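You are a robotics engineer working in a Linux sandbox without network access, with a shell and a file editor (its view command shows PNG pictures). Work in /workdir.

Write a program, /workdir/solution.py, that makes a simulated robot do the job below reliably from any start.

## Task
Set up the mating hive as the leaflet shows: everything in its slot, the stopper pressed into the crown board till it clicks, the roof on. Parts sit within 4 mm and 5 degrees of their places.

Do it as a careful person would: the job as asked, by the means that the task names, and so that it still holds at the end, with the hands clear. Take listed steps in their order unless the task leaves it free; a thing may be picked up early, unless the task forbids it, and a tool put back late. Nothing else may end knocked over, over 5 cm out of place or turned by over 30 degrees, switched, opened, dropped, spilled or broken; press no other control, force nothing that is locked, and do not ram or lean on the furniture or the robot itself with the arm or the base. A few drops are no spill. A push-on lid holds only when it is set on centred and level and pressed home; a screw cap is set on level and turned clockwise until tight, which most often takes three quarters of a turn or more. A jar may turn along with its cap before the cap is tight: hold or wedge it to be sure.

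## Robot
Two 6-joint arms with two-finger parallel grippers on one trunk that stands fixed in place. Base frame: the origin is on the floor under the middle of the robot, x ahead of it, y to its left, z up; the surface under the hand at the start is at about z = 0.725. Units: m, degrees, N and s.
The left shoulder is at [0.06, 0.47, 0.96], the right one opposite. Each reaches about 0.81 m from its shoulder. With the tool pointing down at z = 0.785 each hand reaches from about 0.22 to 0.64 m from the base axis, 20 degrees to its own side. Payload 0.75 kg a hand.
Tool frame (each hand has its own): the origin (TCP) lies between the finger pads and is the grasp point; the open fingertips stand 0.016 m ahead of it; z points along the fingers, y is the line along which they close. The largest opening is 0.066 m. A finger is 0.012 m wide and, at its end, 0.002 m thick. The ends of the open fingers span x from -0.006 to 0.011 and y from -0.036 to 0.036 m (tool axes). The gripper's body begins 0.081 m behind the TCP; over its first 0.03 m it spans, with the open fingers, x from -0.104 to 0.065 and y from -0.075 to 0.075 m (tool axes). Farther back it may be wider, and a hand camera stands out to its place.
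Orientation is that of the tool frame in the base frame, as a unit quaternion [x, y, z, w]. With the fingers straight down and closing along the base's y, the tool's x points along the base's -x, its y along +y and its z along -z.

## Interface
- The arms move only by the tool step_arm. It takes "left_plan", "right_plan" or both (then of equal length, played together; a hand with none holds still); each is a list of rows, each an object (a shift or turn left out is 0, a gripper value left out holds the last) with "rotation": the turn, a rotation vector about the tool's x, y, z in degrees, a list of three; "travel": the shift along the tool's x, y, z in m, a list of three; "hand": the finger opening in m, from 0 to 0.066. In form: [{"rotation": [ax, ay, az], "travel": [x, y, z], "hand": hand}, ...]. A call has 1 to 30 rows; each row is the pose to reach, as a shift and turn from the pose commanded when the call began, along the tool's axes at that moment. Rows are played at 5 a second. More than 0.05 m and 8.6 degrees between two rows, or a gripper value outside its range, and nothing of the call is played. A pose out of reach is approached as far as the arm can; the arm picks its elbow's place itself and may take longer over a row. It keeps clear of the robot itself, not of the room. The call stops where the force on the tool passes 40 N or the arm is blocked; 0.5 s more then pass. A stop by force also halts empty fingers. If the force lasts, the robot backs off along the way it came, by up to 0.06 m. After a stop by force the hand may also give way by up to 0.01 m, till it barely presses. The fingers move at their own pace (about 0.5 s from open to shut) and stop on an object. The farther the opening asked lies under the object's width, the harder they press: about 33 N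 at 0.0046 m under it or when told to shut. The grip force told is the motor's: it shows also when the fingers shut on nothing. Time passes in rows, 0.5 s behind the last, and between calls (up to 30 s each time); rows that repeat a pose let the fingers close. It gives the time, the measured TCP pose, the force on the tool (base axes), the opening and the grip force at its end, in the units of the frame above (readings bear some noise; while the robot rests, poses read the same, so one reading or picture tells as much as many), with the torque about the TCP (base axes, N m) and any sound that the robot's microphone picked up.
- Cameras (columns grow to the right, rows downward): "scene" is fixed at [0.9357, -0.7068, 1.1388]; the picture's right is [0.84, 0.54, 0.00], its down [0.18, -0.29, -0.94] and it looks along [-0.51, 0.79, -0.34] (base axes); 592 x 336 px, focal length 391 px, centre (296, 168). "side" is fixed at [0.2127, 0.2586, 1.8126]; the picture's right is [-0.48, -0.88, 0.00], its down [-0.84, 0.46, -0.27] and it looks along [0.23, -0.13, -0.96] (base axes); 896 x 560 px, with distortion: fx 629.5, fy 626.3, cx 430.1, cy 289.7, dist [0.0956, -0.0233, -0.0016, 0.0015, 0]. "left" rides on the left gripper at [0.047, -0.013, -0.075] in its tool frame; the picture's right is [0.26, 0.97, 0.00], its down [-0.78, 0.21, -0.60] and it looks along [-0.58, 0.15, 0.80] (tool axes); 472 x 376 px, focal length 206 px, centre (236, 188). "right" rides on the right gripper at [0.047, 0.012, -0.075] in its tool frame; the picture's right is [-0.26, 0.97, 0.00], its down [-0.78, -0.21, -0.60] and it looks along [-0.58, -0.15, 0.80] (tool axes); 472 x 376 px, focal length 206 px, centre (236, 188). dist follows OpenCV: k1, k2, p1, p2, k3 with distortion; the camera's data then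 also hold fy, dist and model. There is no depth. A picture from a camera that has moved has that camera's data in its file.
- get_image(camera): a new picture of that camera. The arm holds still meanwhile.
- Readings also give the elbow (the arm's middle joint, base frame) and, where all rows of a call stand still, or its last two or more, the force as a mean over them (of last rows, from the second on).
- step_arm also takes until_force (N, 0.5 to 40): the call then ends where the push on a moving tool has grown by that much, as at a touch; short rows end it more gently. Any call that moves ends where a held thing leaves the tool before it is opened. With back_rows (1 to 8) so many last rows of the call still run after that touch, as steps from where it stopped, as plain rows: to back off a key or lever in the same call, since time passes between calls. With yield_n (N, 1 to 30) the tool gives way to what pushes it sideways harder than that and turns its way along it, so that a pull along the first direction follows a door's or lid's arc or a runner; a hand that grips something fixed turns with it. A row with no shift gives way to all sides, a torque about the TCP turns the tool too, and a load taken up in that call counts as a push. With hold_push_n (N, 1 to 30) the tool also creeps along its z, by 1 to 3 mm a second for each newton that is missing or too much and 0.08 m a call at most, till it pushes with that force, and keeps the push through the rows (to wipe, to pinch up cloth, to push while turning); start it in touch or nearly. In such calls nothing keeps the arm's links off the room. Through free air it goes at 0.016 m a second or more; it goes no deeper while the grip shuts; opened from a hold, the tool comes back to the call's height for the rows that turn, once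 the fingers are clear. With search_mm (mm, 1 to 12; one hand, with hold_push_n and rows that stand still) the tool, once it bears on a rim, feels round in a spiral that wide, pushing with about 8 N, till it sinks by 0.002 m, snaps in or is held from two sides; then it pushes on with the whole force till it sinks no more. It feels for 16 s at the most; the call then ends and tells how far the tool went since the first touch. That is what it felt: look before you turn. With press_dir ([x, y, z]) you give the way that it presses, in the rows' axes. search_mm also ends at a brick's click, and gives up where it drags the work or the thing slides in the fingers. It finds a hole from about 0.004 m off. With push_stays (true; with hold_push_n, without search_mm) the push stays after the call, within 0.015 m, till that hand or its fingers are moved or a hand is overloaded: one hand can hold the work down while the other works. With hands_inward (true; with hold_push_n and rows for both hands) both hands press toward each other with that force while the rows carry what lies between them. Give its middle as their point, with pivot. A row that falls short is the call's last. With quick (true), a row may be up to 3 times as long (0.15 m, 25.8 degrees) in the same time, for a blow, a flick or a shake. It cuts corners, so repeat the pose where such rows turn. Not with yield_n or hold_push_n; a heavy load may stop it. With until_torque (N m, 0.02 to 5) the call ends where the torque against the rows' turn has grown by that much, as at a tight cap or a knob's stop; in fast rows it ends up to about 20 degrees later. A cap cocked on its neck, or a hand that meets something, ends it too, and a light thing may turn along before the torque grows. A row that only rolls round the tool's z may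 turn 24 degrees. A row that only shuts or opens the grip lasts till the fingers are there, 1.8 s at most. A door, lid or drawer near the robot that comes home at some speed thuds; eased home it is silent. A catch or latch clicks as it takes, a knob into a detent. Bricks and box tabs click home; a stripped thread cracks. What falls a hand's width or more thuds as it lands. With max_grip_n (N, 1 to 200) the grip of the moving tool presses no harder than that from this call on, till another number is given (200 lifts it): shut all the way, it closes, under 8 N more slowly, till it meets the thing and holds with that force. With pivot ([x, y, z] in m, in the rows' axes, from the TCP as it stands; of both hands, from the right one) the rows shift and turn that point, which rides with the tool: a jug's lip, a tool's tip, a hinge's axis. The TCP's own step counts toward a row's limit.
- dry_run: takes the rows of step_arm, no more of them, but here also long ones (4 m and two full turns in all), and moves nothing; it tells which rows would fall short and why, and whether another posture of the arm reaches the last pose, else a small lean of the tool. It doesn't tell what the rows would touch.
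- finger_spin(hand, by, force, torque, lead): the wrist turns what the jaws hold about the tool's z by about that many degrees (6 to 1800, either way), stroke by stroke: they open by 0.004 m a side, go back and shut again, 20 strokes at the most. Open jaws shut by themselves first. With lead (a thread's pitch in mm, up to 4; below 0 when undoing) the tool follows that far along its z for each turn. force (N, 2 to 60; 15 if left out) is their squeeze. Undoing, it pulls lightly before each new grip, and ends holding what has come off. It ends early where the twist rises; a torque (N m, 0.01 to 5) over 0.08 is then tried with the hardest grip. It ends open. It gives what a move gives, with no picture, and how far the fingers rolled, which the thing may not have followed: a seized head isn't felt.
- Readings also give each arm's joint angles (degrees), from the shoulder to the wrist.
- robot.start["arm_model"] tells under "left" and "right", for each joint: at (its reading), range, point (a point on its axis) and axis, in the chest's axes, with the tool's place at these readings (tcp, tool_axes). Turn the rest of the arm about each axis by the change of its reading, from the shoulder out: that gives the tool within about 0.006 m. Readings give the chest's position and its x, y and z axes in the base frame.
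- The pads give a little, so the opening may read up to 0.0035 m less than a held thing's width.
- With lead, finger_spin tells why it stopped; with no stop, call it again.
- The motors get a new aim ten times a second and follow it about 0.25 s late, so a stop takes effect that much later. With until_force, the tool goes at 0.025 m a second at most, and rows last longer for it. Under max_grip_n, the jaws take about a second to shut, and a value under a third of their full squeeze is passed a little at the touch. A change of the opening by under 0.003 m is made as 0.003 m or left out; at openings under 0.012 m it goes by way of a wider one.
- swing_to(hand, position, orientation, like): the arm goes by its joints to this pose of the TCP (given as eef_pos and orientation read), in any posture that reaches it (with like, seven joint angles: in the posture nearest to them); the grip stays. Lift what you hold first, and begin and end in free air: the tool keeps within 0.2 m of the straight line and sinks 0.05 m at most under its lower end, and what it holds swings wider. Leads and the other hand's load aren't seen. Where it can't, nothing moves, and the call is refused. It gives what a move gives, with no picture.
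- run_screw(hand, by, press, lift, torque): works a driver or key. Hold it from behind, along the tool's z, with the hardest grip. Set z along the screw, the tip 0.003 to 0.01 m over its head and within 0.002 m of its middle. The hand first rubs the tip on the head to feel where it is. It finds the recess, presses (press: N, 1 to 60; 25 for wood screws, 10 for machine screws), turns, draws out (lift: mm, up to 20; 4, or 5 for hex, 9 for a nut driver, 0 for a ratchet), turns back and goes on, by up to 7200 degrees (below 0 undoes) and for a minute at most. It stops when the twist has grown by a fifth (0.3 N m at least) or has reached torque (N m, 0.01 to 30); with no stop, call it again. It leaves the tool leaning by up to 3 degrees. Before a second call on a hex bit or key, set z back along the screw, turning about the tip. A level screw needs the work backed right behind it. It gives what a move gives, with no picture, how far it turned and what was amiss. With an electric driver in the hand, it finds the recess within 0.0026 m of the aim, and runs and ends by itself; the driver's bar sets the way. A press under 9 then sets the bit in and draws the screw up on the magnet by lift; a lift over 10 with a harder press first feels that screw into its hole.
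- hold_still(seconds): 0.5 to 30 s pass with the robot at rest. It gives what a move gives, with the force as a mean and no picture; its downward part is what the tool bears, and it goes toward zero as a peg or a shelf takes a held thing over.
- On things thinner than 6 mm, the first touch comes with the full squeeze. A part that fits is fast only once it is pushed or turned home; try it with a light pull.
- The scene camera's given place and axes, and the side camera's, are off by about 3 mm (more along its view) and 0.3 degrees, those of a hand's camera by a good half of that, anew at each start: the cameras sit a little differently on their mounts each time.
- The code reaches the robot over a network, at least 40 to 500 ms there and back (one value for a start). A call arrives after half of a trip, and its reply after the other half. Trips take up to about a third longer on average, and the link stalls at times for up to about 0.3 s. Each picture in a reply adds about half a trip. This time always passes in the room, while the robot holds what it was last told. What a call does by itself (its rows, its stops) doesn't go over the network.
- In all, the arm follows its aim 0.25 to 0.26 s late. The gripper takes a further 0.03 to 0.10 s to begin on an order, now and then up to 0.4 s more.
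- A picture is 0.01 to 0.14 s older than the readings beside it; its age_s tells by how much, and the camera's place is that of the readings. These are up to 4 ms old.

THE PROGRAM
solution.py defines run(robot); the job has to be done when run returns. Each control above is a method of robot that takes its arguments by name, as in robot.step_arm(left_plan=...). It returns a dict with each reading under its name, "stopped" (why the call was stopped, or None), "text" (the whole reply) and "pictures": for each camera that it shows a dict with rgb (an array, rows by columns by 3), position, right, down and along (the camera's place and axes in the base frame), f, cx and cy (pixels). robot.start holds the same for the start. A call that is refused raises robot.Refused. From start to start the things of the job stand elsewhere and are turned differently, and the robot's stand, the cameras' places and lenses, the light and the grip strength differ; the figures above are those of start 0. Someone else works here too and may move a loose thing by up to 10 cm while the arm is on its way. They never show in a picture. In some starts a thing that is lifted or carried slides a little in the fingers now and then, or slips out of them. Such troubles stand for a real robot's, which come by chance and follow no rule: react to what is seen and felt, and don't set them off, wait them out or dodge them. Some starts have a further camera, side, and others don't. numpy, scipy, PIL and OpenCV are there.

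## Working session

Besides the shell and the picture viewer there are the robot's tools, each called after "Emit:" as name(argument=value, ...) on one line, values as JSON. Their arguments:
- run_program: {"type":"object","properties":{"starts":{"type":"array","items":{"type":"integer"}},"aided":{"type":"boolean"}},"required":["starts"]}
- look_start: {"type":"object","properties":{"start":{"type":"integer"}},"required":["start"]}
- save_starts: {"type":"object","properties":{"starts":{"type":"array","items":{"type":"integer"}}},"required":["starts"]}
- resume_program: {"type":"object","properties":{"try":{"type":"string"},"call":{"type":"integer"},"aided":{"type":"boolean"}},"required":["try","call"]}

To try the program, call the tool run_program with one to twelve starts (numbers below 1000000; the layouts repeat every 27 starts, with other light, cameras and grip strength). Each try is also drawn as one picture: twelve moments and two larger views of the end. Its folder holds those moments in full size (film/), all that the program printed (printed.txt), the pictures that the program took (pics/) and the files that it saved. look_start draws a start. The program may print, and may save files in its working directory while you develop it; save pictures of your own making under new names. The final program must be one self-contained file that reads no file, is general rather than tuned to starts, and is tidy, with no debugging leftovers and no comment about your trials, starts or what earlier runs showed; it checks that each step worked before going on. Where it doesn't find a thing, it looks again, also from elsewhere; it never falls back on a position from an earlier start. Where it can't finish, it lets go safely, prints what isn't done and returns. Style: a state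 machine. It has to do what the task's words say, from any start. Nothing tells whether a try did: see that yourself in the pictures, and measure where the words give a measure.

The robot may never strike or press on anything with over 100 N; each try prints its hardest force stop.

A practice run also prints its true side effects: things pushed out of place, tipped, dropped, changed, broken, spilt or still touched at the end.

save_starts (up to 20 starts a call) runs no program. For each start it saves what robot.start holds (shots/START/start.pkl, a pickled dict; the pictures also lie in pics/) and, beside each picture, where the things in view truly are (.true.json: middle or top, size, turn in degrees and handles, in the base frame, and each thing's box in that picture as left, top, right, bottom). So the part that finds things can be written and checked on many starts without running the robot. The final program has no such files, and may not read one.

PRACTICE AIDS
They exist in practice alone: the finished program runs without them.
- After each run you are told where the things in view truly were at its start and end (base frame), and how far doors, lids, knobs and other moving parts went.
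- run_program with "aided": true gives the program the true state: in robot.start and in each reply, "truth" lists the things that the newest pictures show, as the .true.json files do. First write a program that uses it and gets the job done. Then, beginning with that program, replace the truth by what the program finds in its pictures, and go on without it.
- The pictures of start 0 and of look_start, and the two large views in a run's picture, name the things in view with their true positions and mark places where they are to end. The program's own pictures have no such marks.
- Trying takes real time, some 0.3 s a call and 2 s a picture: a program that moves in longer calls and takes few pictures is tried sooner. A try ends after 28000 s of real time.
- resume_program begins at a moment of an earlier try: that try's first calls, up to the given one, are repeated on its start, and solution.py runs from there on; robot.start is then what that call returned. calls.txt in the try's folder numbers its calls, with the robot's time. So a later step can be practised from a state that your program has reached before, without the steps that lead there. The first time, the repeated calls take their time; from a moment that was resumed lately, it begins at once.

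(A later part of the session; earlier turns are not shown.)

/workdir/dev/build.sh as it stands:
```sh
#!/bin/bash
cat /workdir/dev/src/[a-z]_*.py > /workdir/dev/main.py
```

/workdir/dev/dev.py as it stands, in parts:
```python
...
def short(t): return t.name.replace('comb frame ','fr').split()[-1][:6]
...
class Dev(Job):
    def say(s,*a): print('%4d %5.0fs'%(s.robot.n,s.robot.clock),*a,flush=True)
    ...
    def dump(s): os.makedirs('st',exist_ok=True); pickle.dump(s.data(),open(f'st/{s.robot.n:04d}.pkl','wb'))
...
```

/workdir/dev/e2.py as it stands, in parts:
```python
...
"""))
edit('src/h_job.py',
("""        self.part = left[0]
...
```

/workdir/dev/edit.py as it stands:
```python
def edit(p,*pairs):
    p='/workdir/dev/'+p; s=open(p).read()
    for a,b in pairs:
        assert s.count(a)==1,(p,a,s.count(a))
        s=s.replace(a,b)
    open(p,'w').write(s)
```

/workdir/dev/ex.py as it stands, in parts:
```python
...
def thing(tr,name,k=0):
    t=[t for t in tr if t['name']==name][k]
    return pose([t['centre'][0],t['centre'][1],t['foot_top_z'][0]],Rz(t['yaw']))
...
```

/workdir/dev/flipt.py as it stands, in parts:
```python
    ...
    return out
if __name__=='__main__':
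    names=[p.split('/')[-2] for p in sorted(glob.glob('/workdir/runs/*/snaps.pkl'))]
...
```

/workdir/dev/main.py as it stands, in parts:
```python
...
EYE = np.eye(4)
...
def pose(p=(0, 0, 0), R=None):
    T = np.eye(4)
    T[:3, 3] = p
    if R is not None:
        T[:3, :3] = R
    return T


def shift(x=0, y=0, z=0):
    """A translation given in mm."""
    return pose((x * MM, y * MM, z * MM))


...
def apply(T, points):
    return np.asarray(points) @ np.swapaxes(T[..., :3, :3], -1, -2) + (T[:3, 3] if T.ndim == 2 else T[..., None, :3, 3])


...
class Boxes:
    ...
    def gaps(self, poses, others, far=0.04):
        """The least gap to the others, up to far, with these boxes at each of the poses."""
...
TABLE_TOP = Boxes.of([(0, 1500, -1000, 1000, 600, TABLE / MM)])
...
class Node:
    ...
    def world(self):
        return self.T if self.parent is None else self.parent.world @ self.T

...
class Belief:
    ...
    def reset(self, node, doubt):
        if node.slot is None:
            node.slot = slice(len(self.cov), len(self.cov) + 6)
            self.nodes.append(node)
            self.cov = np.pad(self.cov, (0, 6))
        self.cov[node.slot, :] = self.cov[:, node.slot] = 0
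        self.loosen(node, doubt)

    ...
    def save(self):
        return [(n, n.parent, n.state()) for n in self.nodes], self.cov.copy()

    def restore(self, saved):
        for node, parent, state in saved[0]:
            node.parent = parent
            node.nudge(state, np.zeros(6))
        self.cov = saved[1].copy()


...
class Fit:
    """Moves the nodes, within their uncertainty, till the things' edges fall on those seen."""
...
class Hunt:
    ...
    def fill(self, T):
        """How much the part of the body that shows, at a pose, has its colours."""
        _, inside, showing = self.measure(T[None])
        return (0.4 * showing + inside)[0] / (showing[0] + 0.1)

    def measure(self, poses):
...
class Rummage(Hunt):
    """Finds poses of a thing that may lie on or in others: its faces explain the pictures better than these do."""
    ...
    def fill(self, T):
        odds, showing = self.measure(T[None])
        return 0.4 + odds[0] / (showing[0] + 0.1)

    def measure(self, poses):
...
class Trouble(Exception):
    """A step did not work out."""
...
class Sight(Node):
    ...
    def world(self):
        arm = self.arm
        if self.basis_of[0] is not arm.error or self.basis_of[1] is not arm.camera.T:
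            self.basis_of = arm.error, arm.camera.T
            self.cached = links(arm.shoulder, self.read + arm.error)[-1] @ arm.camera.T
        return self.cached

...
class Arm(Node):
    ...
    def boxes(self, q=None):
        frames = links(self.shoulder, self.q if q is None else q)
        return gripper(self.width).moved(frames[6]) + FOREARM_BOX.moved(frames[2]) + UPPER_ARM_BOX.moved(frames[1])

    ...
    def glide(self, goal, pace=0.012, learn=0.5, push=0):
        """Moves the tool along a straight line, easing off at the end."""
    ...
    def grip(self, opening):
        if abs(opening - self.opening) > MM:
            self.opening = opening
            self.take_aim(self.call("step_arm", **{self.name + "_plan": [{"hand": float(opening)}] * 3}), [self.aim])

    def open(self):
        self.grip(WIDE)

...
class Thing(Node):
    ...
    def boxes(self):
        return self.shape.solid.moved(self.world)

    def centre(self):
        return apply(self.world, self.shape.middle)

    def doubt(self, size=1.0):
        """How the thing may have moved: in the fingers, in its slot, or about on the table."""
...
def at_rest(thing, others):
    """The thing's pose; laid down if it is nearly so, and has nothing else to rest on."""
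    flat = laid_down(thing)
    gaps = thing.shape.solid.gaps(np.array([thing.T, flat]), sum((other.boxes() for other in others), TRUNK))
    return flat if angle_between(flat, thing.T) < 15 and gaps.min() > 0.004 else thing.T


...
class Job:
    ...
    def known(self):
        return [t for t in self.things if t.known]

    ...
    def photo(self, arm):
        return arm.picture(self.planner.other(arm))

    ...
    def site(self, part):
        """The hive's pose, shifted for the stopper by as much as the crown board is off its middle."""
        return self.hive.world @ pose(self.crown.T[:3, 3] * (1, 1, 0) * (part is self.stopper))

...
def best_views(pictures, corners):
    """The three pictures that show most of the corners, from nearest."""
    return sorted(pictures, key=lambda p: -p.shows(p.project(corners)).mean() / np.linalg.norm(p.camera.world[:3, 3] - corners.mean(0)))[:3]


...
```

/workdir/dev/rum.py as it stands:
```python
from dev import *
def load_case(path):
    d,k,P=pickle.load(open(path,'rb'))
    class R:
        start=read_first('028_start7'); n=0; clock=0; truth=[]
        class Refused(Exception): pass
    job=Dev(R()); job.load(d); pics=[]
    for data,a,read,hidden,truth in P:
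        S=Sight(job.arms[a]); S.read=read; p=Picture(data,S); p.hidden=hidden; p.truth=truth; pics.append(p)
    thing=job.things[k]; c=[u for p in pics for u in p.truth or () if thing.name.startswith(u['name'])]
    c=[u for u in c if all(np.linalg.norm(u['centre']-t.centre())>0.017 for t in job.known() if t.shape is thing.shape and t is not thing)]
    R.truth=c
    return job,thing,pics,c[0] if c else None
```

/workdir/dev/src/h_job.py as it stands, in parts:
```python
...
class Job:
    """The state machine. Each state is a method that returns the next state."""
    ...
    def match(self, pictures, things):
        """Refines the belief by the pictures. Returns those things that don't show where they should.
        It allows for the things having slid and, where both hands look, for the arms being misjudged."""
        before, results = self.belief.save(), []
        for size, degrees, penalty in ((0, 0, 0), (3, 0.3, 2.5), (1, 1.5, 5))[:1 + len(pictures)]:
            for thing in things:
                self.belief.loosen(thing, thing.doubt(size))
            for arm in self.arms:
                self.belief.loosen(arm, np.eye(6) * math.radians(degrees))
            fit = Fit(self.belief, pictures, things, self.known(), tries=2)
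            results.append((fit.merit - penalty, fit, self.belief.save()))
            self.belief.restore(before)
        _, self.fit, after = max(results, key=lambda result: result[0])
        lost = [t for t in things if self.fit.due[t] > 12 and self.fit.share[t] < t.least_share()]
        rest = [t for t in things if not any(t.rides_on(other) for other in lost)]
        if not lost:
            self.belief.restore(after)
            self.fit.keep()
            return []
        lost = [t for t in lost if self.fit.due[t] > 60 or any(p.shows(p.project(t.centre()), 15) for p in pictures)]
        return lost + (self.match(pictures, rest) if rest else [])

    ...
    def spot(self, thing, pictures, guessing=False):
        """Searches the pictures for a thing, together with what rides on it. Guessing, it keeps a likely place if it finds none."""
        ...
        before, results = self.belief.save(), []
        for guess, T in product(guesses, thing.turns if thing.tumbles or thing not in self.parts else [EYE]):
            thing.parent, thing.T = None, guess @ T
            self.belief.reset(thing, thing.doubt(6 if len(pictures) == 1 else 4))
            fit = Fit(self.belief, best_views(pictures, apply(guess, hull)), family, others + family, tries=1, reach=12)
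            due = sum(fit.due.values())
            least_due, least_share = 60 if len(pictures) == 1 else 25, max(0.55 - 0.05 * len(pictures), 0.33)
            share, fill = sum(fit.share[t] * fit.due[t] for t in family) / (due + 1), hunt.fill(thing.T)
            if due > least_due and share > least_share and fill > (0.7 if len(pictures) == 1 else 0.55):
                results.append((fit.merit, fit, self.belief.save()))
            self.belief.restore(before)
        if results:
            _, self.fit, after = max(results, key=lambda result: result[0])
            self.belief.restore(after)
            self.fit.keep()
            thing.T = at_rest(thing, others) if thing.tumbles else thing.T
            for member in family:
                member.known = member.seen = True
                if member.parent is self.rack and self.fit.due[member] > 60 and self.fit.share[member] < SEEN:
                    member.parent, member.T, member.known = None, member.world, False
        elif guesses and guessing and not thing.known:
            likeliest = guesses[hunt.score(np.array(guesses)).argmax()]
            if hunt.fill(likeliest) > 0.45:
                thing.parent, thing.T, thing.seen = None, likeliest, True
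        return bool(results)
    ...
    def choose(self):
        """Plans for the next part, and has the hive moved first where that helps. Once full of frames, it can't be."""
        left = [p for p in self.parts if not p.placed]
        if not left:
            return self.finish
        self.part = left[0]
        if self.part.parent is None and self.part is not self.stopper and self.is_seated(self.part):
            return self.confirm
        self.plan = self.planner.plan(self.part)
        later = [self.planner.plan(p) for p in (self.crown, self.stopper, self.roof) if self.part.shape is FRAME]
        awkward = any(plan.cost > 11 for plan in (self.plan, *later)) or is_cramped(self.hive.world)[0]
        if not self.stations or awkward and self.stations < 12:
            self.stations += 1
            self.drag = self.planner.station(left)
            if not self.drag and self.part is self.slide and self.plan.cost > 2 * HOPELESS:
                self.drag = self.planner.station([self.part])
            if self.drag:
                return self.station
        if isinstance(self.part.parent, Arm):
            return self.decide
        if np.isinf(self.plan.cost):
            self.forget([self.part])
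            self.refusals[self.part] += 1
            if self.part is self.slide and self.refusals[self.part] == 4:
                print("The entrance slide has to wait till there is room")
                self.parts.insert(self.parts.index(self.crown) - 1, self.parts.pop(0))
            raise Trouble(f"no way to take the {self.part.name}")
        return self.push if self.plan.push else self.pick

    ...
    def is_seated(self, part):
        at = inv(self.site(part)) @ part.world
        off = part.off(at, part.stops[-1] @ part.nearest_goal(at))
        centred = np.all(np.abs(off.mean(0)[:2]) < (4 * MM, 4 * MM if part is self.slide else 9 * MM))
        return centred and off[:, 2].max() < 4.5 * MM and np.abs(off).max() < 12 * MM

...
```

```bash
cd /workdir/dev; cat > slot.py <<'EOF'
from rum import *
from multiprocessing import Pool
def one(path):
    try: job,thing,pics,u=load_case(path)
    except Exception as e: return None
    if thing not in job.parts or not job.hive.known or u is None: return None
    hive=job.hive; G=job.site(thing)@thing.stops[-1]@thing.goals[0]
    d=(u['centre']-apply(G,thing.shape.middle))*1000
    last=(thing.centre()-apply(G,thing.shape.middle))*1000
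    label=np.abs(d).max()<9 and abs(d[2])<4 and u['tilt']<6
    others=[t for t in job.known() if t is not thing]
    hunt=Rummage(pics,thing.shape,others,job.planner.ground,job.rng)
    thing.parent,thing.T=hive,inv(hive.world)@G
    job.belief.reset(thing,thing.doubt(1.5))
    fit=Fit(job.belief,best_views(pics,apply(G,thing.shape.hull)),[thing],others+[thing],tries=1,reach=12)
    odds,showing=hunt.measure(thing.world[None])
    return '%-34s n%-2d %s d%-18s t%-3d last%-18s share %.2f due %3.0f merit %5.1f fill %.2f show %.2f'%(path[14:].replace('/cases/',' ').replace('_start',' ')[:-4],len(pics),'IN ' if label else 'out',d.round(0),u['tilt'],last.round(0),fit.share[thing],fit.due[thing],fit.merit,hunt.fill(thing.world),showing[0])
if __name__=='__main__':
    paths=sorted(p for p in glob.glob('/workdir/runs/*/cases/*.pkl') if not p.endswith(('stoppe.pkl','roof.pkl')))
    with Pool(2) as P:
        for r in P.imap(one,paths):
            if r: print(r,flush=True)
EOF
time python slot.py > slot.txt 2>&1; wc -l slot.txt; grep -c " IN " slot.txt; grep " IN " slot.txt | cut -c1-150 | awk '{ $1=$1; print }' | sed 's/d\[.*last/last/' | head -120
```

```text
403 slot.txt
106
044 13 0318_fr2 n2 IN last[ 1. -0. 58.] share 0.47 due 195 merit 3.4 fill 0.60 show 1.01
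044 13 0326_exclud n2 IN last[-2. -1. 2.] share 0.19 due 127 merit -3.6 fill 0.52 show 0.39
044 13 0330_exclud n3 IN last[-2. -1. 2.] share 0.32 due 183 merit 0.5 fill 0.52 show 0.60
044 13 0333_exclud n4 IN last[-2. -1. 2.] share 0.31 due 183 merit 0.1 fill 0.57 show 0.78
044 13 0335_exclud n5 IN last[-2. -1. 2.] share 0.31 due 181 merit -0.0 fill 0.66 show 0.84
044 13 0357_exclud n10 IN last[-2. -1. 2.] share 0.20 due 13 merit -0.5 fill 0.50 show 0.45
044 13 0362_exclud n2 IN last[-2. -1. 2.] share 0.43 due 98 merit 3.2 fill 0.88 show 0.17
044 13 0365_exclud n3 IN last[-1. -1. 2.] share 0.24 due 202 merit -3.3 fill 0.66 show 0.43
044 13 0367_exclud n4 IN last[ 0. -0. 2.] share 0.33 due 153 merit -0.2 fill 0.70 show 0.59
044 13 0369_exclud n5 IN last[-1. -1. 2.] share 0.38 due 172 merit 1.4 fill 0.81 show 0.69
053 1014 0158_exclud n2 IN last[ 0. 3. 41.] share 0.65 due 142 merit 12.4 fill 0.57 show 0.77
054 1024 0149_exclud n2 IN last[ 2. 1. 21.] share 0.64 due 168 merit 14.1 fill 0.70 show 0.99
060 1001 0304_exclud n2 IN last[ 0. -1. 23.] share 0.66 due 171 merit 15.1 fill 0.73 show 0.94
060 1001 0384_feeder n2 IN last[-0. -1. 71.] share 0.70 due 186 merit 18.0 fill 0.79 show 1.06
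060 1001 0469_fr1 n2 IN last[ 0. -1. 14.] share 0.70 due 188 merit 17.9 fill 0.65 show 1.02
060 1001 0506_fr2 n2 IN last[ 1. 1. 53.] share 0.44 due 193 merit 6.3 fill 0.65 show 0.94
060 1001 0542_fr3 n2 IN last[-0. -0. 81.] share 0.56 due 190 merit 10.3 fill 0.54 show 1.35
060 1001 0735_fr4 n2 IN last[ 3. 0. 97.] share 0.58 due 171 merit 10.0 fill 0.53 show 0.97
060 1004 0189_slide n2 IN last[ 1. 1. 27.] share 0.67 due 86 merit 4.6 fill 1.01 show 1.46
060 1004 0225_exclud n2 IN last[ -2. -2. 118.] share 0.41 due 115 merit 3.1 fill 0.41 show 0.85
060 1004 0227_exclud n3 IN last[ -1. -2. 118.] share 0.48 due 198 merit 8.6 fill 0.55 show 1.74
060 1004 0229_exclud n4 IN last[ -1. -2. 118.] share 0.56 due 222 merit 14.2 fill 0.60 show 2.28
060 1004 0439_fr1 n2 IN last[-0. 0. 14.] share 0.59 due 283 merit 20.3 fill 0.51 show 1.37
060 1004 0442_fr1 n3 IN last[ 0. 0. 14.] share 0.57 due 399 merit 24.6 fill 0.49 show 1.96
060 1004 0444_fr1 n4 IN last[ 1. 1. 14.] share 0.64 due 383 merit 30.7 fill 0.52 show 2.84
060 1004 0447_fr1 n5 IN last[ 0. 2. 14.] share 0.63 due 267 merit 20.8 fill 0.54 show 3.17
060 1004 0469_fr1 n10 IN last[-0. 1. 14.] share 0.56 due 324 merit 18.5 fill 0.66 show 7.70
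060 1004 0502_fr2 n2 IN last[ 2. 1. 110.] share 0.45 due 166 merit 4.4 fill 0.55 show 1.11
060 1004 0507_fr2 n2 IN last[-8. -9. 3.] share 0.49 due 167 merit 5.5 fill 0.52 show 0.90
060 1004 0509_fr2 n3 IN last[-8. -9. 3.] share 0.63 due 305 merit 22.7 fill 0.58 show 1.39
060 1004 0545_fr3 n2 IN last[ 1. 1. 62.] share 0.59 due 118 merit 6.8 fill 0.46 show 1.09
060 1004 0547_fr3 n3 IN last[ 0. 1. 62.] share 0.59 due 155 merit 8.4 fill 0.47 show 1.65
060 1004 0549_fr3 n4 IN last[ 0. 1. 62.] share 0.58 due 151 merit 7.6 fill 0.45 show 2.12
060 1004 0551_fr3 n5 IN last[ 0. 1. 62.] share 0.58 due 152 merit 7.7 fill 0.44 show 2.60
060 1004 0573_fr3 n10 IN last[-0. 1. 62.] share 0.59 due 313 merit 18.7 fill 0.46 show 5.25
060 1004 1279_fr4 n2 IN last[ -2. -0. 108.] share 0.80 due 149 merit 18.2 fill 0.66 show 0.87
060 1008 0117_slide n2 IN last[ 1. -2. 30.] share 0.47 due 63 merit 1.5 fill 0.95 show 1.18
060 1008 0303_feeder n2 IN last[ 4. 1. 98.] share 0.67 due 196 merit 18.0 fill 0.81 show 0.99
060 1008 0348_fr1 n2 IN last[ 1. 0. 17.] share 0.47 due 229 merit 4.1 fill 0.56 show 1.28
060 1008 0350_fr1 n3 IN last[ 1. 0. 17.] share 0.47 due 379 merit 10.9 fill 0.55 show 1.98
060 1008 0399_fr2 n2 IN last[-1. -1. 13.] share 0.61 due 220 merit 15.5 fill 0.80 show 0.70
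060 1008 0466_fr3 n2 IN last[-1. 0. 12.] share 0.65 due 206 merit 16.9 fill 0.44 show 1.00
060 1008 0470_fr3 n3 IN last[-1. -2. 12.] share 0.65 due 295 merit 24.7 fill 0.46 show 1.24
060 1008 0472_fr3 n4 IN last[-2. -2. 12.] share 0.71 due 327 merit 28.5 fill 0.54 show 2.10
060 1008 0477_fr3 n2 IN last[ 5. -4. 4.] share 0.59 due 267 merit 13.0 fill 0.46 show 1.10
060 1008 0481_fr3 n3 IN last[ 4. -3. 4.] share 0.52 due 406 merit 16.8 fill 0.46 show 1.72
060 1008 0485_fr3 n2 IN last[ 1. -16. -5.] share 0.58 due 204 merit 13.1 fill 0.49 show 1.07
060 1008 0491_fr3 n2 IN last[ -0. -11. 1.] share 0.66 due 146 merit 11.6 fill 0.40 show 0.79
060 1008 0494_fr3 n3 IN last[ -2. -15. 1.] share 0.62 due 322 merit 22.4 fill 0.47 show 1.69
060 1008 0497_fr3 n4 IN last[ -1. -14. 1.] share 0.68 due 375 merit 33.2 fill 0.46 show 2.25
060 1008 0499_fr3 n5 IN last[ -1. -14. 1.] share 0.58 due 381 merit 23.5 fill 0.48 show 2.98
060 1008 0521_fr3 n10 IN last[ 1. -15. 1.] share 0.47 due 219 merit 6.8 fill 0.50 show 4.23
060 1008 0589_fr4 n2 IN last[ 1. -0. 15.] share 0.59 due 273 merit 18.3 fill 0.54 show 1.04
060 1008 0616_fr4 n2 IN last[-3. -9. 4.] share 0.37 due 171 merit -3.5 fill 0.51 show 0.84
060 1008 0618_fr4 n3 IN last[-3. -9. 4.] share 0.37 due 305 merit -1.1 fill 0.46 show 1.43
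060 1008 0620_fr4 n4 IN last[ -3. -10. 4.] share 0.58 due 280 merit 17.3 fill 0.52 show 1.82
060 1008 0633_fr4 n2 IN last[-11. -5. 0.] share 0.64 due 160 merit 11.4 fill 0.53 show 1.03
060 1008 0637_fr4 n2 IN last[-7. 5. 3.] share 0.52 due 225 merit 9.7 fill 0.58 show 0.96
060 1008 0641_fr4 n2 IN last[-12. 8. 6.] share 0.54 due 211 merit 10.8 fill 0.59 show 0.95
060 1008 0645_fr4 n2 IN last[11. 5. -3.] share 0.53 due 234 merit 11.2 fill 0.57 show 1.00
060 1012 0241_exclud n2 IN last[ -0. 0. 111.] share 0.45 due 140 merit 5.2 fill 0.44 show 0.97
060 1012 0243_exclud n3 IN last[ 0. 1. 111.] share 0.48 due 217 merit 9.9 fill 0.46 show 1.78
060 1040 0115_slide n2 IN last[-0. 1. 17.] share 0.46 due 82 merit 2.1 fill 0.91 show 1.17
060 1040 0148_exclud n2 IN last[ -0. -0. 116.] share 0.45 due 140 merit 5.3 fill 0.50 show 0.67
060 1040 0150_exclud n3 IN last[ 0. 1. 116.] share 0.48 due 162 merit 6.8 fill 0.52 show 1.26
060 1040 0154_exclud n2 IN last[ 2. 2. -11.] share 0.41 due 196 merit 5.2 fill 0.40 show 0.90
060 1040 0156_exclud n3 IN last[ 2. 1. -11.] share 0.43 due 270 merit 8.3 fill 0.44 show 2.07
060 1040 0158_exclud n4 IN last[ 3. 1. -11.] share 0.37 due 254 merit 4.2 fill 0.47 show 2.73
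060 1040 0163_exclud n2 IN last[ 3. -2. -10.] share 0.50 due 189 merit 9.0 fill 0.52 show 0.91
060 1040 0167_exclud n2 IN last[ 4. 1. -9.] share 0.50 due 181 merit 8.8 fill 0.34 show 1.13
060 1040 0169_exclud n3 IN last[ 5. 1. -9.] share 0.51 due 270 merit 14.2 fill 0.47 show 1.55
060 1040 0173_exclud n2 IN last[ 1. 1. -10.] share 0.51 due 188 merit 9.7 fill 0.50 show 0.94
060 1040 0179_exclud n2 IN last[ 2. 1. -9.] share 0.49 due 164 merit 7.6 fill 0.55 show 1.12
060 1040 0189_exclud n2 IN last[ 3. 1. -8.] share 0.50 due 158 merit 7.6 fill 0.59 show 1.00
060 1040 0264_feeder n2 IN last[ 0. 0. 77.] share 0.64 due 138 merit 11.4 fill 0.78 show 1.02
060 1040 0313_fr1 n2 IN last[ 2. 2. 83.] share 0.49 due 220 merit 8.6 fill 0.64 show 1.36
060 1040 0363_fr2 n2 IN last[-2. 1. 12.] share 0.50 due 230 merit 11.1 fill 0.78 show 0.96
060 1040 0369_fr2 n2 IN last[-0. 4. 1.] share 0.56 due 184 merit 11.6 fill 0.79 show 0.78
060 1040 0426_fr3 n2 IN last[0. 0. 5.] share 0.50 due 282 merit 13.5 fill 0.49 show 1.35
060 1040 0430_fr3 n3 IN last[1. 0. 5.] share 0.54 due 326 merit 17.6 fill 0.48 show 1.60
060 1040 0432_fr3 n4 IN last[-0. 0. 5.] share 0.54 due 324 merit 18.7 fill 0.46 show 2.08
060 1040 0434_fr3 n5 IN last[0. 0. 5.] share 0.54 due 402 merit 17.5 fill 0.47 show 2.85
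060 1040 0456_fr3 n10 IN last[ 1. -1. 5.] share 0.49 due 155 merit 6.2 fill 0.52 show 5.49
060 1040 0480_fr3 n2 IN last[12. 14. 18.] share 0.45 due 212 merit 7.0 fill 0.38 show 1.16
060 1040 0500_fr3 n2 IN last[-193. -161. -20.] share 0.61 due 11 merit 0.9 fill 0.45 show 0.13
060 1040 0502_fr3 n3 IN last[-194. -163. -20.] share 0.61 due 11 merit 0.2 fill 0.46 show 0.13
060 1040 0504_fr3 n4 IN last[-194. -163. -21.] share 0.49 due 44 merit 0.7 fill 0.44 show 0.41
060 1040 0506_fr3 n5 IN last[-194. -163. -21.] share 0.49 due 44 merit 0.5 fill 0.43 show 0.42
060 1040 0528_fr3 n10 IN last[-193. -162. -21.] share 0.52 due 227 merit 10.9 fill 0.53 show 6.13
060 1040 0540_fr3 n2 IN last[ 3. -5. -2.] share 0.60 due 206 merit 11.7 fill 0.54 show 1.09
060 1040 0543_fr3 n3 IN last[ 3. -4. -2.] share 0.68 due 332 merit 28.4 fill 0.50 show 1.58
060 1040 0546_fr3 n4 IN last[ 4. -5. -2.] share 0.59 due 384 merit 22.0 fill 0.51 show 2.45
060 1040 0548_fr3 n5 IN last[ 3. -4. -2.] share 0.60 due 387 merit 25.4 fill 0.49 show 2.94
060 1040 0570_fr3 n10 IN last[ 5. -5. -2.] share 0.52 due 294 merit 12.4 fill 0.52 show 6.30
060 1043 0264_exclud n2 IN last[ -0. 0. 107.] share 0.42 due 138 merit 4.0 fill 0.48 show 0.63
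060 1043 0266_exclud n3 IN last[ 0. -0. 107.] share 0.41 due 212 merit 5.9 fill 0.35 show 1.50
060 1043 0268_exclud n4 IN last[ 1. 0. 107.] share 0.48 due 215 merit 9.0 fill 0.44 show 2.21
060 1043 0271_exclud n5 IN last[ 0. 1. 107.] share 0.48 due 218 merit 9.0 fill 0.45 show 2.29
060 1043 0293_exclud n10 IN last[ -1. 0. 107.] share 0.20 due 30 merit -0.8 fill 0.18 show 2.44
060 1043 0298_exclud n2 IN last[ -2. 1. 107.] share 0.42 due 139 merit 4.1 fill 0.37 show 1.18
060 1043 0300_exclud n3 IN last[ -2. 1. 107.] share 0.41 due 205 merit 3.4 fill 0.40 show 1.39
060 1043 0302_exclud n4 IN last[ -1. 1. 107.] share 0.40 due 185 merit 4.2 fill 0.47 show 1.74
060 1043 0305_exclud n5 IN last[ -2. 1. 107.] share 0.41 due 180 merit 4.3 fill 0.46 show 2.06
060 1043 0327_exclud n8 IN last[ -1. -0. 107.] share 0.44 due 122 merit 4.3 fill 0.44 show 1.26
060 1043 0331_exclud n2 IN last[ -1. 1. 107.] share 0.47 due 150 merit 6.2 fill 0.42 show 1.53
060 1043 0333_exclud n3 IN last[ 0. 1. 107.] share 0.50 due 213 merit 10.1 fill 0.52 show 2.07
real	2m42.100s
user	5m15.645s
sys	0m1.097s
```

```bash
cd /workdir/dev; grep " out " slot.txt | grep -v slide | awk '{ for(i=1;i<=NF;i++) if($i=="share") s=$(i+1); if (s>=0.25) print }' | awk '{ $1=$1; print }' | cut -c1-150; echo; grep " out " slot.txt | grep slide | awk '{ for(i=1;i<=NF;i++) if($i=="share") s=$(i+1); if (s>=0.25) print }' | awk '{ $1=$1; print }' | head -20
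```

```text
060 1001 0770_board n2 out d[ 0. 1. 12.] t9 last[-0. 2. 17.] share 0.30 due 316 merit -8.3 fill 0.67 show 3.06
060 1008 0688_board n2 out d[ 1. -2. 6.] t0 last[-0. -2. 30.] share 0.36 due 299 merit -1.8 fill 0.61 show 3.15
060 1008 0690_board n3 out d[-0. -2. 6.] t0 last[-1. -3. 30.] share 0.43 due 472 merit 13.2 fill 0.63 show 4.67

054 1030 0024_slide n10 out d[-250. -305. -31.] t81 last[-486. -44. -737.] share 0.25 due 1 merit 0.0 fill -0.21 show 1.36
```

```bash
cd /workdir/dev; grep " out " slot.txt | grep -v board | awk '{ for(i=1;i<=NF;i++) {if($i=="share") s=$(i+1); if($i=="due") d=$(i+1)}; if (s>=0.13 && d>20) print }' | awk '{ $1=$1; print }' | cut -c1-150; grep " out " slot.txt | grep -vE "board|slide" | wc -l;  grep " out " slot.txt | grep -E " [0-9]+_fr" | awk '{ $1=$1; print }' | cut -c1-150 | head -40
```

```text
62
039 7 0271_fr2 n2 out d[ 1. 16. 84.] t61 last[ 21. -1. 138.] share 0.06 due 64 merit -4.3 fill 0.38 show 0.94
039 7 0282_fr2 n2 out d[ 1. 17. 84.] t61 last[-10. 16. 85.] share 0.07 due 188 merit -11.1 fill 0.29 show 1.03
040 7 0217_fr1 n2 out d[ 12. -242. 42.] t90 last[ 38. -213. 123.] share 0.00 due 0 merit 0.0 fill 0.40 show 0.00
040 7 0219_fr1 n3 out d[ 12. -240. 42.] t90 last[ 38. -211. 123.] share 0.00 due 0 merit 0.0 fill 0.40 show 0.00
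040 7 0221_fr1 n4 out d[ 13. -239. 42.] t90 last[ 39. -210. 123.] share 0.03 due 171 merit -12.0 fill 0.24 show 0.67
040 7 0223_fr1 n5 out d[ 12. -240. 42.] t90 last[ 38. -211. 123.] share 0.03 due 170 merit -11.8 fill 0.24 show 0.67
041 7 0217_fr1 n2 out d[ -72. -128. -51.] t89 last[ 39. -212. 123.] share 0.09 due 68 merit -5.1 fill 0.25 show 0.80
050 121 0226_fr1 n2 out d[ 118. -107. -11.] t0 last[ 119. -102. 11.] share 0.08 due 63 merit -3.7 fill 0.23 show 0.49
051 47 0350_fr2 n2 out d[ 95. -171. 3.] t0 last[ 75. -122. 153.] share 0.11 due 151 merit -9.1 fill 0.19 show 0.64
051 50 0286_fr2 n2 out d[ 56. -181. -11.] t0 last[ 57. -185. 9.] share 0.10 due 68 merit -3.9 fill 0.23 show 0.23
052 1002 0383_fr4 n2 out d[ 216. -348. -11.] t0 last[ 219. -352. 11.] share 0.00 due 0 merit 0.0 fill 0.40 show 0.00
052 1003 0297_fr1 n2 out d[ 125. -137. -11.] t0 last[ 126. -134. 11.] share 0.10 due 108 merit -7.5 fill 0.01 show 0.95
052 1007 0261_fr1 n2 out d[ 63. -140. -5.] t20 last[ 64. -126. 112.] share 0.04 due 43 merit -2.9 fill 0.25 show 0.43
052 1009 0305_fr1 n2 out d[ 155. -282. -11.] t0 last[ 158. -280. 59.] share 0.00 due 0 merit 0.0 fill 0.40 show 0.00
053 1017 0300_fr2 n2 out d[ 138. -184. -11.] t0 last[ 138. -188. 69.] share 0.05 due 25 merit -1.6 fill 0.18 show 0.21
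```

```bash
cd /workdir/dev; cp -r src src_bak_1440; python - <<'EOF'
from edit import edit
edit('src/h_job.py',
('''        before, results = self.belief.save(), []
        for guess, T in product(guesses, thing.turns if thing.tumbles or thing not in self.parts else [EYE]):
            thing.parent, thing.T = None, guess @ T
            self.belief.reset(thing, thing.doubt(6 if len(pictures) == 1 else 4))
            fit = Fit(self.belief, best_views(pictures, apply(guess, hull)), family, others + family, tries=1, reach=12)
''','''        before, results = self.belief.save(), []
        options = [(None, guess @ T) for guess in guesses for T in (thing.turns if thing.tumbles or thing not in self.parts else [EYE])]
        if thing.tumbles and self.hive.known and thing in self.parts[:-3] and len(pictures) > 1:
            options.append((self.hive, thing.goals[0]))
        for thing.parent, thing.T in options:
            self.belief.reset(thing, thing.doubt(1.5 if thing.parent else 6 if len(pictures) == 1 else 4))
            fit = Fit(self.belief, best_views(pictures, apply(thing.world, hull)), family, others + family, tries=1, reach=12)
'''),
('''            if due > least_due and share > least_share and fill > (0.7 if len(pictures) == 1 else 0.55):
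                results.append((fit.merit, fit, self.belief.save()))
''','''            if thing.parent and due > 50 and share > 0.33:
                results.append((fit.merit + 12, fit, self.belief.save()))
            elif due > least_due and share > least_share and fill > (0.7 if len(pictures) == 1 else 0.55):
                results.append((fit.merit, fit, self.belief.save()))
'''),
('''            thing.T = at_rest(thing, others) if thing.tumbles else thing.T
''','''            thing.T = at_rest(thing, others) if thing.tumbles and not thing.parent else thing.T
'''),
('''        if self.part.parent is None and self.part is not self.stopper and self.is_seated(self.part):
''','''        if self.part.parent in (None, self.hive) and self.part is not self.stopper and self.is_seated(self.part):
'''))
EOF
./build.sh; cat > slot2.py <<'EOF'
from rum import *
from multiprocessing import Pool
import builtins
def one(path):
    try: job,thing,pics,u=load_case(path)
    except Exception as e: return None
    if thing not in job.parts or not job.hive.known or u is None: return None
    hive=job.hive; G=job.site(thing)@thing.stops[-1]@thing.goals[0]
    d=(u['centre']-apply(G,thing.shape.middle))*1000
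    if np.abs(d[:2]).max()>60: return None
    label=np.abs(d).max()<9 and abs(d[2])<4 and u['tilt']<6
    seen=[]
    def mx(*a,**k):
        if len(a)==1 and isinstance(a[0],list) and a[0] and isinstance(a[0][0],tuple) and len(a[0][0])==3 and isinstance(a[0][0][1],Fit):
            sv=job.belief.save()
            for m,f,s in sorted(a[0],key=lambda r:-r[0])[:3]:
                job.belief.restore(s); room=sum((t.boxes() for t in job.known() if t is not thing),TABLE_TOP)
                seen.append('%s%.0f(%.0fmm t%.0f g%.0f)'%('S' if thing.parent else '',m,np.linalg.norm(thing.centre()-u['centre'])*1000,math.degrees(math.acos(min(1,thing.world[2,2]))),thing.shape.solid.gaps(thing.world,room)[0]*1000))
            job.belief.restore(sv)
        return builtins.max(*a,**k)
    main.max=mx
    ok=Job.spot(job,thing,pics)
    return '%-22s n%-2d %s t%-2d %s %s'%(path[14:].replace('/cases/',' ').replace('_start',' ')[:-4],len(pics),'IN ' if label else 'out%s'%d.round(0),u['tilt'],'slot' if ok and thing.parent else 'FREE' if ok else 'NONE',' '.join(seen))
if __name__=='__main__':
    paths=sorted(p for p in glob.glob('/workdir/runs/*/cases/*.pkl') if not p.endswith(('stoppe.pkl','roof.pkl','board.pkl')))
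    with Pool(2) as P:
        for r in P.imap(one,paths):
            if r: print(r,flush=True)
EOF
time python slot2.py > slot2.txt 2>&1; wc -l slot2.txt; grep -c " IN .* slot " slot2.txt; grep -v " IN .* slot " slot2.txt | cut -c1-150
```

```text
115 slot2.txt
94
039 7 0271_fr2         n2  out[ 1. 16. 84.] t61 FREE 3(2mm t61 g0)
039 7 0282_fr2         n2  out[ 1. 17. 84.] t61 FREE 18(1mm t61 g1) 16(3mm t61 g1)
044 13 0326_exclud     n2  IN  t0  NONE 
044 13 0330_exclud     n3  IN  t0  NONE 
044 13 0333_exclud     n4  IN  t0  NONE 
044 13 0335_exclud     n5  IN  t0  NONE 
044 13 0357_exclud     n10 IN  t0  NONE 
044 13 0365_exclud     n3  IN  t0  NONE 
044 13 0367_exclud     n4  IN  t0  NONE 
060 1001 0077_slide    n2  out[-40.  -8. -23.] t76 FREE 3(2mm t77 g-0) 3(3mm t103 g-4) 1(4mm t133 g-12)
060 1004 0344_feeder   n2  out[  2. -12.  72.] t48 FREE 26(2mm t49 g-2) 24(2mm t132 g-2) 23(2mm t132 g-2)
060 1008 0057_slide    n2  out[-52. -32. -35.] t64 FREE 7(3mm t64 g1) 5(3mm t65 g1) 5(3mm t116 g-15)
060 1008 0177_exclud   n2  out[-8. -5. 74.] t48 FREE 14(1mm t48 g-1)
060 1012 0100_slide    n2  out[ 25.  10. -15.] t126 FREE 3(4mm t127 g1) 2(3mm t124 g-1) -2(4mm t121 g-4)
060 1040 0500_fr3      n2  IN  t0  NONE 
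060 1040 0502_fr3      n3  IN  t0  NONE 
060 1040 0504_fr3      n4  IN  t0  NONE 
060 1040 0506_fr3      n5  IN  t0  NONE 
060 1043 0118_slide    n2  out[ -1.  37. -35.] t64 NONE 
060 1043 0120_slide    n3  out[ -1.  39. -35.] t64 FREE 4(4mm t68 g-1) 3(4mm t71 g-2) 2(18mm t69 g-1)
060 1043 0293_exclud   n10 IN  t0  NONE 
real	6m18.086s
user	12m12.975s
sys	0m8.042s
```

```bash
cd /workdir/dev; grep " IN .* slot " slot2.txt | grep -E "\) [0-9-]" | cut -c1-110 | awk '{ $1=$1; print }' | head -60; sed -n 1,5p /dev/null; grep -n "" /workdir/runs/060_start1008/log.txt | awk '/SLIPPED crown/{f=1} f' | head -24 | cut -c1-200
```

```text
044 13 0318_fr2 n2 IN t0 slot S15(4mm t2 g0) 13(9mm t10 g-2) 12(9mm t10 g-2)
044 13 0369_exclud n5 IN t0 slot S13(4mm t0 g-1) 1(5mm t4 g-6)
053 1014 0158_exclud n2 IN t0 slot S24(6mm t0 g-0) 11(5mm t1 g-1) 9(11mm t89 g-20)
054 1024 0149_exclud n2 IN t0 slot S26(4mm t0 g-0) 14(4mm t0 g-0) 8(11mm t90 g-20)
060 1001 0304_exclud n2 IN t0 slot S27(0mm t0 g-0) 15(0mm t0 g-0) 13(1mm t0 g-1)
060 1001 0384_feeder n2 IN t0 slot S30(0mm t0 g-0) 19(0mm t0 g-1) 19(0mm t0 g-0)
060 1001 0469_fr1 n2 IN t0 slot S30(2mm t0 g-1) 20(2mm t1 g-1) 17(2mm t1 g-2)
060 1001 0506_fr2 n2 IN t0 slot S18(1mm t0 g0) 5(1mm t2 g0)
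060 1001 0542_fr3 n2 IN t0 slot S22(1mm t1 g0) 4(10mm t89 g-4) 4(9mm t89 g-5)
060 1001 0735_fr4 n2 IN t0 slot S22(1mm t1 g-1) 8(7mm t90 g-5)
060 1004 0189_slide n2 IN t3 slot S17(1mm t2 g-0) 8(2mm t3 g-1) 6(2mm t4 g-1)
060 1004 0227_exclud n3 IN t0 slot S21(2mm t0 g-0) 8(2mm t1 g-1)
060 1004 0229_exclud n4 IN t0 slot S26(3mm t0 g-0) 14(3mm t0 g-1) 5(11mm t90 g-20)
060 1004 0469_fr1 n10 IN t0 slot S30(2mm t1 g-1) 20(3mm t2 g-2) 19(3mm t2 g-2)
060 1004 0502_fr2 n2 IN t0 slot S16(1mm t1 g0) 5(5mm t174 g-7) 5(5mm t174 g-8)
060 1004 0509_fr2 n3 IN t0 slot S35(3mm t1 g-0) 22(3mm t1 g-1) 20(3mm t1 g-1)
060 1004 0573_fr3 n10 IN t0 slot S31(2mm t2 g0) 12(12mm t10 g-3) 6(12mm t95 g-7)
060 1004 1279_fr4 n2 IN t0 slot S30(1mm t0 g-0) 21(0mm t2 g-0) 18(2mm t1 g-0)
060 1008 0117_slide n2 IN t3 slot S13(1mm t1 g-0) 2(2mm t3 g-0)
060 1008 0303_feeder n2 IN t0 slot S30(4mm t0 g-1) 17(4mm t1 g-2) 14(5mm t1 g-3)
060 1008 0348_fr1 n2 IN t0 slot S16(3mm t2 g-1) 6(27mm t89 g-17) 6(26mm t89 g-14)
060 1008 0350_fr1 n3 IN t0 slot S23(3mm t2 g-1) 13(4mm t2 g-1) 13(4mm t2 g-1)
060 1008 0399_fr2 n2 IN t0 slot S28(4mm t1 g-1) 9(9mm t7 g-3) 6(12mm t7 g-9)
060 1008 0472_fr3 n4 IN t0 slot S40(1mm t2 g-0) 6(5mm t89 g-5) 5(4mm t92 g-6)
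060 1008 0485_fr3 n2 IN t0 slot S25(2mm t1 g0) 17(30mm t159 g-18) 16(13mm t163 g-14)
060 1008 0521_fr3 n10 IN t0 slot S19(4mm t1 g-0) 6(6mm t87 g-7) 4(11mm t90 g-9)
060 1008 0589_fr4 n2 IN t0 slot S30(2mm t0 g-0) 18(2mm t1 g0) 8(7mm t90 g-4)
060 1008 0620_fr4 n4 IN t0 slot S29(2mm t0 g0) 2(6mm t91 g-6)
060 1008 0633_fr4 n2 IN t0 slot S23(3mm t1 g0) 11(11mm t172 g-17) 10(5mm t9 g-3)
060 1008 0637_fr4 n2 IN t0 slot S22(2mm t1 g-0) 12(15mm t163 g-14) 9(3mm t1 g-0)
060 1008 0641_fr4 n2 IN t0 slot S23(3mm t1 g-0) 13(15mm t162 g-13) 12(6mm t169 g-8)
060 1008 0645_fr4 n2 IN t0 slot S23(2mm t1 g-0) 13(11mm t90 g-14) 9(9mm t1 g-6)
060 1040 0115_slide n2 IN t3 slot S14(4mm t1 g-0) 2(5mm t2 g-3)
060 1040 0150_exclud n3 IN t0 slot S19(4mm t0 g-0) 8(6mm t0 g-1) 4(12mm t90 g-20)
060 1040 0158_exclud n4 IN t0 slot S16(5mm t1 g0) 10(10mm t90 g-20)
060 1040 0163_exclud n2 IN t0 slot S21(6mm t0 g0) 10(11mm t90 g-19)
060 1040 0169_exclud n3 IN t0 slot S26(6mm t0 g-0) 16(11mm t90 g-20)
060 1040 0173_exclud n2 IN t0 slot S22(5mm t0 g0) 11(10mm t90 g-19)
060 1040 0179_exclud n2 IN t0 slot S20(4mm t0 g-0) 8(9mm t89 g-19)
060 1040 0189_exclud n2 IN t0 slot S20(4mm t0 g0) 7(11mm t90 g-20) 6(4mm t180 g-0)
060 1040 0264_feeder n2 IN t0 slot S23(5mm t0 g-1) 10(5mm t1 g-1) 10(5mm t179 g-1)
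060 1040 0313_fr1 n2 IN t0 slot S21(4mm t1 g-0) 9(3mm t3 g-2) 9(4mm t3 g-2)
060 1040 0363_fr2 n2 IN t0 slot S23(4mm t0 g-0) 22(7mm t4 g-1) 21(7mm t4 g-1)
060 1040 0369_fr2 n2 IN t0 slot S24(4mm t0 g0) 13(11mm t2 g-6) 12(10mm t174 g-11)
060 1040 0456_fr3 n10 IN t0 slot S18(5mm t1 g-0) 4(6mm t87 g-1)
060 1040 0480_fr3 n2 IN t0 slot S19(3mm t1 g0) 11(255mm t39 g4) 10(255mm t100 g-7)
060 1040 0528_fr3 n10 IN t0 slot S23(5mm t1 g-0) 4(5mm t88 g-3) 2(218mm t74 g11)
060 1040 0546_fr3 n4 IN t0 slot S34(6mm t1 g-0) 1(5mm t91 g-6)
060 1040 0570_fr3 n10 IN t0 slot S24(9mm t2 g-2) 6(3mm t89 g-5) 6(3mm t90 g-6)
060 1043 0305_exclud n5 IN t0 slot S16(4mm t0 g-0) 2(9mm t90 g-19)
060 1043 0333_exclud n3 IN t0 slot S22(5mm t0 g-0) 0(10mm t90 g-20)
315: 683  1599s SLIPPED crown board 30 [([0.486, 0.074, 0.854], -72.0, 0)]
316:Trouble: dropped
317: 686  1603s match l hive 0.29/397 roof 0.70/164 leafle 0.68/44 holder 0.23/2 holder 0.70/57  0.4s hive[-1. -1.  0.] y+0 t0/0 roof[ 1. -2. -0.] y-0 t0/0
318: 688  1607s match l hive 0.31/438 roof 0.67/197 leafle 0.80/42 holder 0.53/74 holder 0.63/55 stoppe 0.61/19  0.5s hive[-1. -1.  0.] y+0 t0/0 roof[ 1. -1. -0.] y-0 t0/0
319: 688  1607s spot crown board 2 False  [0.48 0.07 0.88] 3.5s 
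320: 690  1614s match r hive 0.45/427 roof 0.60/22 leafle 0.74/153 holder 0.67/269  0.5s hive[-0. -0.  0.] y+1 t0/0 roof[ 2. -1. -0.] y-1 t0/0
321: 690  1614s spot crown board 3 True 0.43/479 [0.49 0.08 0.85] 3.9s board[ 0.  2. -3.] y+0 t0/0
322:The crown board seems to have dropped into its place
323: 692  1623s match l board 0.31/228 hive 0.44/237 | off [2.7 0.1 3.7] [-1.  -0.6 -1.3]  0.3s board[ 1.  1. -2.] y-1 t1/0 hive[-1.  1.  0.] y+0 t0/0
324: 696  1640s match r board 0.47/256 hive 0.54/272 | off [ 1.5 -1.6  6. ] [ 0.1 -0.3 -0. ]  0.3s board[-3.  0.  0.] y+1 t0/0 hive[-2. -0.  0.] y+1 t0/0
325:Taking the crown board
326: 698  1650s take left crown board tilt 0 q [ -40.   41.   64.   -0.   74. -149.] w 17.0
327: 700  1656s match l hive 0.53/160 board 0.34/129 slide 0.49/8 | off [ 1.5 -1.5  5.5] [ 0.1 -0.3 -0. ]  0.4s hive[ 0. -2.  0.] y+1 t0/0 board[-1. -1. -0.] y+1 t0/0
328: 703  1660s match l board 0.32/121 hive 0.42/107 | off [ 1.6 -1.5  5.5] [ 0.1 -0.3 -0. ]  0.2s board[-0. -1.  0.] y+1 t0/0 hive[ 0. -2.  0.] y+1 t0/0
329: 705  1664s    lower True [ 0.   0.3 -0.8] miss 0.4 F [0.7, -0.5, 2.7]
330: 706  1666s    width 17.5
331: 709  1670s match l board 0.43/106  0.1s board[ 0. -2.  1.] y-0 t1/1
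332: 713  1676s match lr board 0.49/366 hive 0.69/313 | off [-0.7  0.5 31.6] [-0.2  0.4  0.1]  0.7s board[-1. -2.  0.] y+0 t0/0 hive[-1. -2.  0.] y+0 t0/0
333: 717  1683s    lower True [ 0.6 -0.7  1.2] miss 1.4 F [-2.3, 2.3, -0.6]
334: 719  1683s match lr board 0.51/296 hive 0.67/281 | off [ 1.3  0.7 11. ] [ 0.3 -0.3 -0.2]  0.7s board[-0. -2.  1.] y+0 t0/1 hive[-1. -2.  0.] y+0 t0/0
335: 724  1691s    lower True [-0.3  0.3  0.9] miss 0.8 F [1.3, -1.4, 2.8]
336: 726  1691s match lr board 0.49/192 hive 0.67/377 | off [-0.7 -0.   0.8] [ 0.1 -0.4 -0.1]  0.7s board[-1. -2. -1.] y+0 t0/1 hive[-1. -2.  0.] y+1 t0/0
337: 733  1700s match lr board 0.49/261 hive 0.64/459 | off [-1.   0.2 -0.9] [-0.8 -0.3 -0. ]  0.9s board[-1. -2. -0.] y+0 t1/0 hive[-1. -2.  0.] y+0 t0/0
338:Taking the stopper
```

```bash
cd /workdir/dev; cat > slot3.py <<'EOF'
from rum import *
from multiprocessing import Pool
import builtins
def one(path):
    try: job,thing,pics,u=load_case(path)
    except Exception as e: return None
    if u is None: return None
    seen=[]
    def mx(*a,**k):
        if len(a)==1 and isinstance(a[0],list) and a[0] and isinstance(a[0][0],tuple) and len(a[0][0])==3 and isinstance(a[0][0][1],Fit):
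            sv=job.belief.save()
            for m,f,s in sorted(a[0],key=lambda r:-r[0]):
                job.belief.restore(s); room=sum((t.boxes() for t in job.known() if t is not thing),TABLE_TOP)
                seen.append((bool(thing.parent),m,np.linalg.norm(thing.centre()-u['centre'])*1000,math.degrees(math.acos(np.clip(thing.world[2,2],-1,1)))-u['tilt'],thing.shape.solid.gaps(thing.world,room)[0]*1000))
            job.belief.restore(sv)
        return builtins.max(*a,**k)
    main.max=mx
    ok=Job.spot(job,thing,pics)
    return path[14:].replace('/cases/',' ').replace('_start',' ')[:-4],len(pics),u['tilt'],seen
if __name__=='__main__':
    paths=sorted(p for p in glob.glob('/workdir/runs/*/cases/*.pkl'))
    with Pool(2) as P: R=[r for r in P.imap(one,paths) if r]
    pickle.dump(R,open('slot3.pkl','wb'))
EOF
nohup python slot3.py > slot3.txt 2>&1 &
cat >> drop.py <<'EOF'
def ledges(seed,names):
    """Lets each named part go once, a little beside its slot, so that it may stay high."""
    rng=np.random.default_rng(seed+os.getpid()); B=dev.Dev
    class X(B):
        done=set()
        def lower(s,arm,T,points,*a):
            part=arm.load
            if part is None or part in s.done or short(part) not in names or points is FINGERTIPS: return super().lower(arm,T,points,*a)
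            s.done.add(part); off=s.hive.world[:3,:3]@np.array([rng.choice((-1,1))*rng.uniform(.002,.007),rng.uniform(-.002,.002),0])
            super().lower(arm,pose(off)@T,points); W=part.world
            arm.grip(min(arm.width+.008,WIDE)); arm.glide(arm.T@shift(z=-35)); arm.grip(0); part.T=inv(arm.T)@W; s.photo(arm)
            s.say('SLIPPED',part.name,'%.0f'%((inv(s.hive.world)@W-s.goal)[2,3]*1000),[(u['centre'],u['yaw'],u['tilt']) for u in s.robot.truth if part.name.startswith(u['name']) and all(np.linalg.norm(u['centre']-t.centre())>.017 for t in s.parts if t.shape is part.shape and t is not part)])
            raise Trouble('dropped')
    dev.Dev=X
EOF
cat /workdir/solution.py; cat stub.sh
```

```text
import sys; sys.path.insert(0,'/workdir/dev')
import dev, drop
drop.slips(1,['slide','exclud','feeder','fr1','fr2','fr3','fr4','board','stoppe','roof'])
def run(robot): dev.run(robot,None)
#!/bin/bash
# stub.sh [run call]
if [ -n "$1" ]; then R="('$(basename /workdir/runs/$1*)',$2)"; else R=None; fi
echo "import sys; sys.path.insert(0,'/workdir/dev')
import dev
def run(robot): dev.run(robot,$R)" > /workdir/solution.py
```

```bash
cd /workdir/dev; for i in $(seq 57); do [ -f slot3.pkl ] && break; sleep 10; done; ls slot3.pkl; cat slot3.txt
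```

```text
ls: cannot access 'slot3.pkl': No such file or directory
```

```bash
cd /workdir/dev; for i in $(seq 57); do [ -f slot3.pkl ] && break; sleep 10; done; ls slot3.pkl; cat slot3.txt
```

```text
ls: cannot access 'slot3.pkl': No such file or directory
```

```bash
cd /workdir/dev; for i in $(seq 57); do [ -f slot3.pkl ] && break; sleep 10; done; ls slot3.pkl; cat slot3.txt
```

```text
slot3.pkl
```

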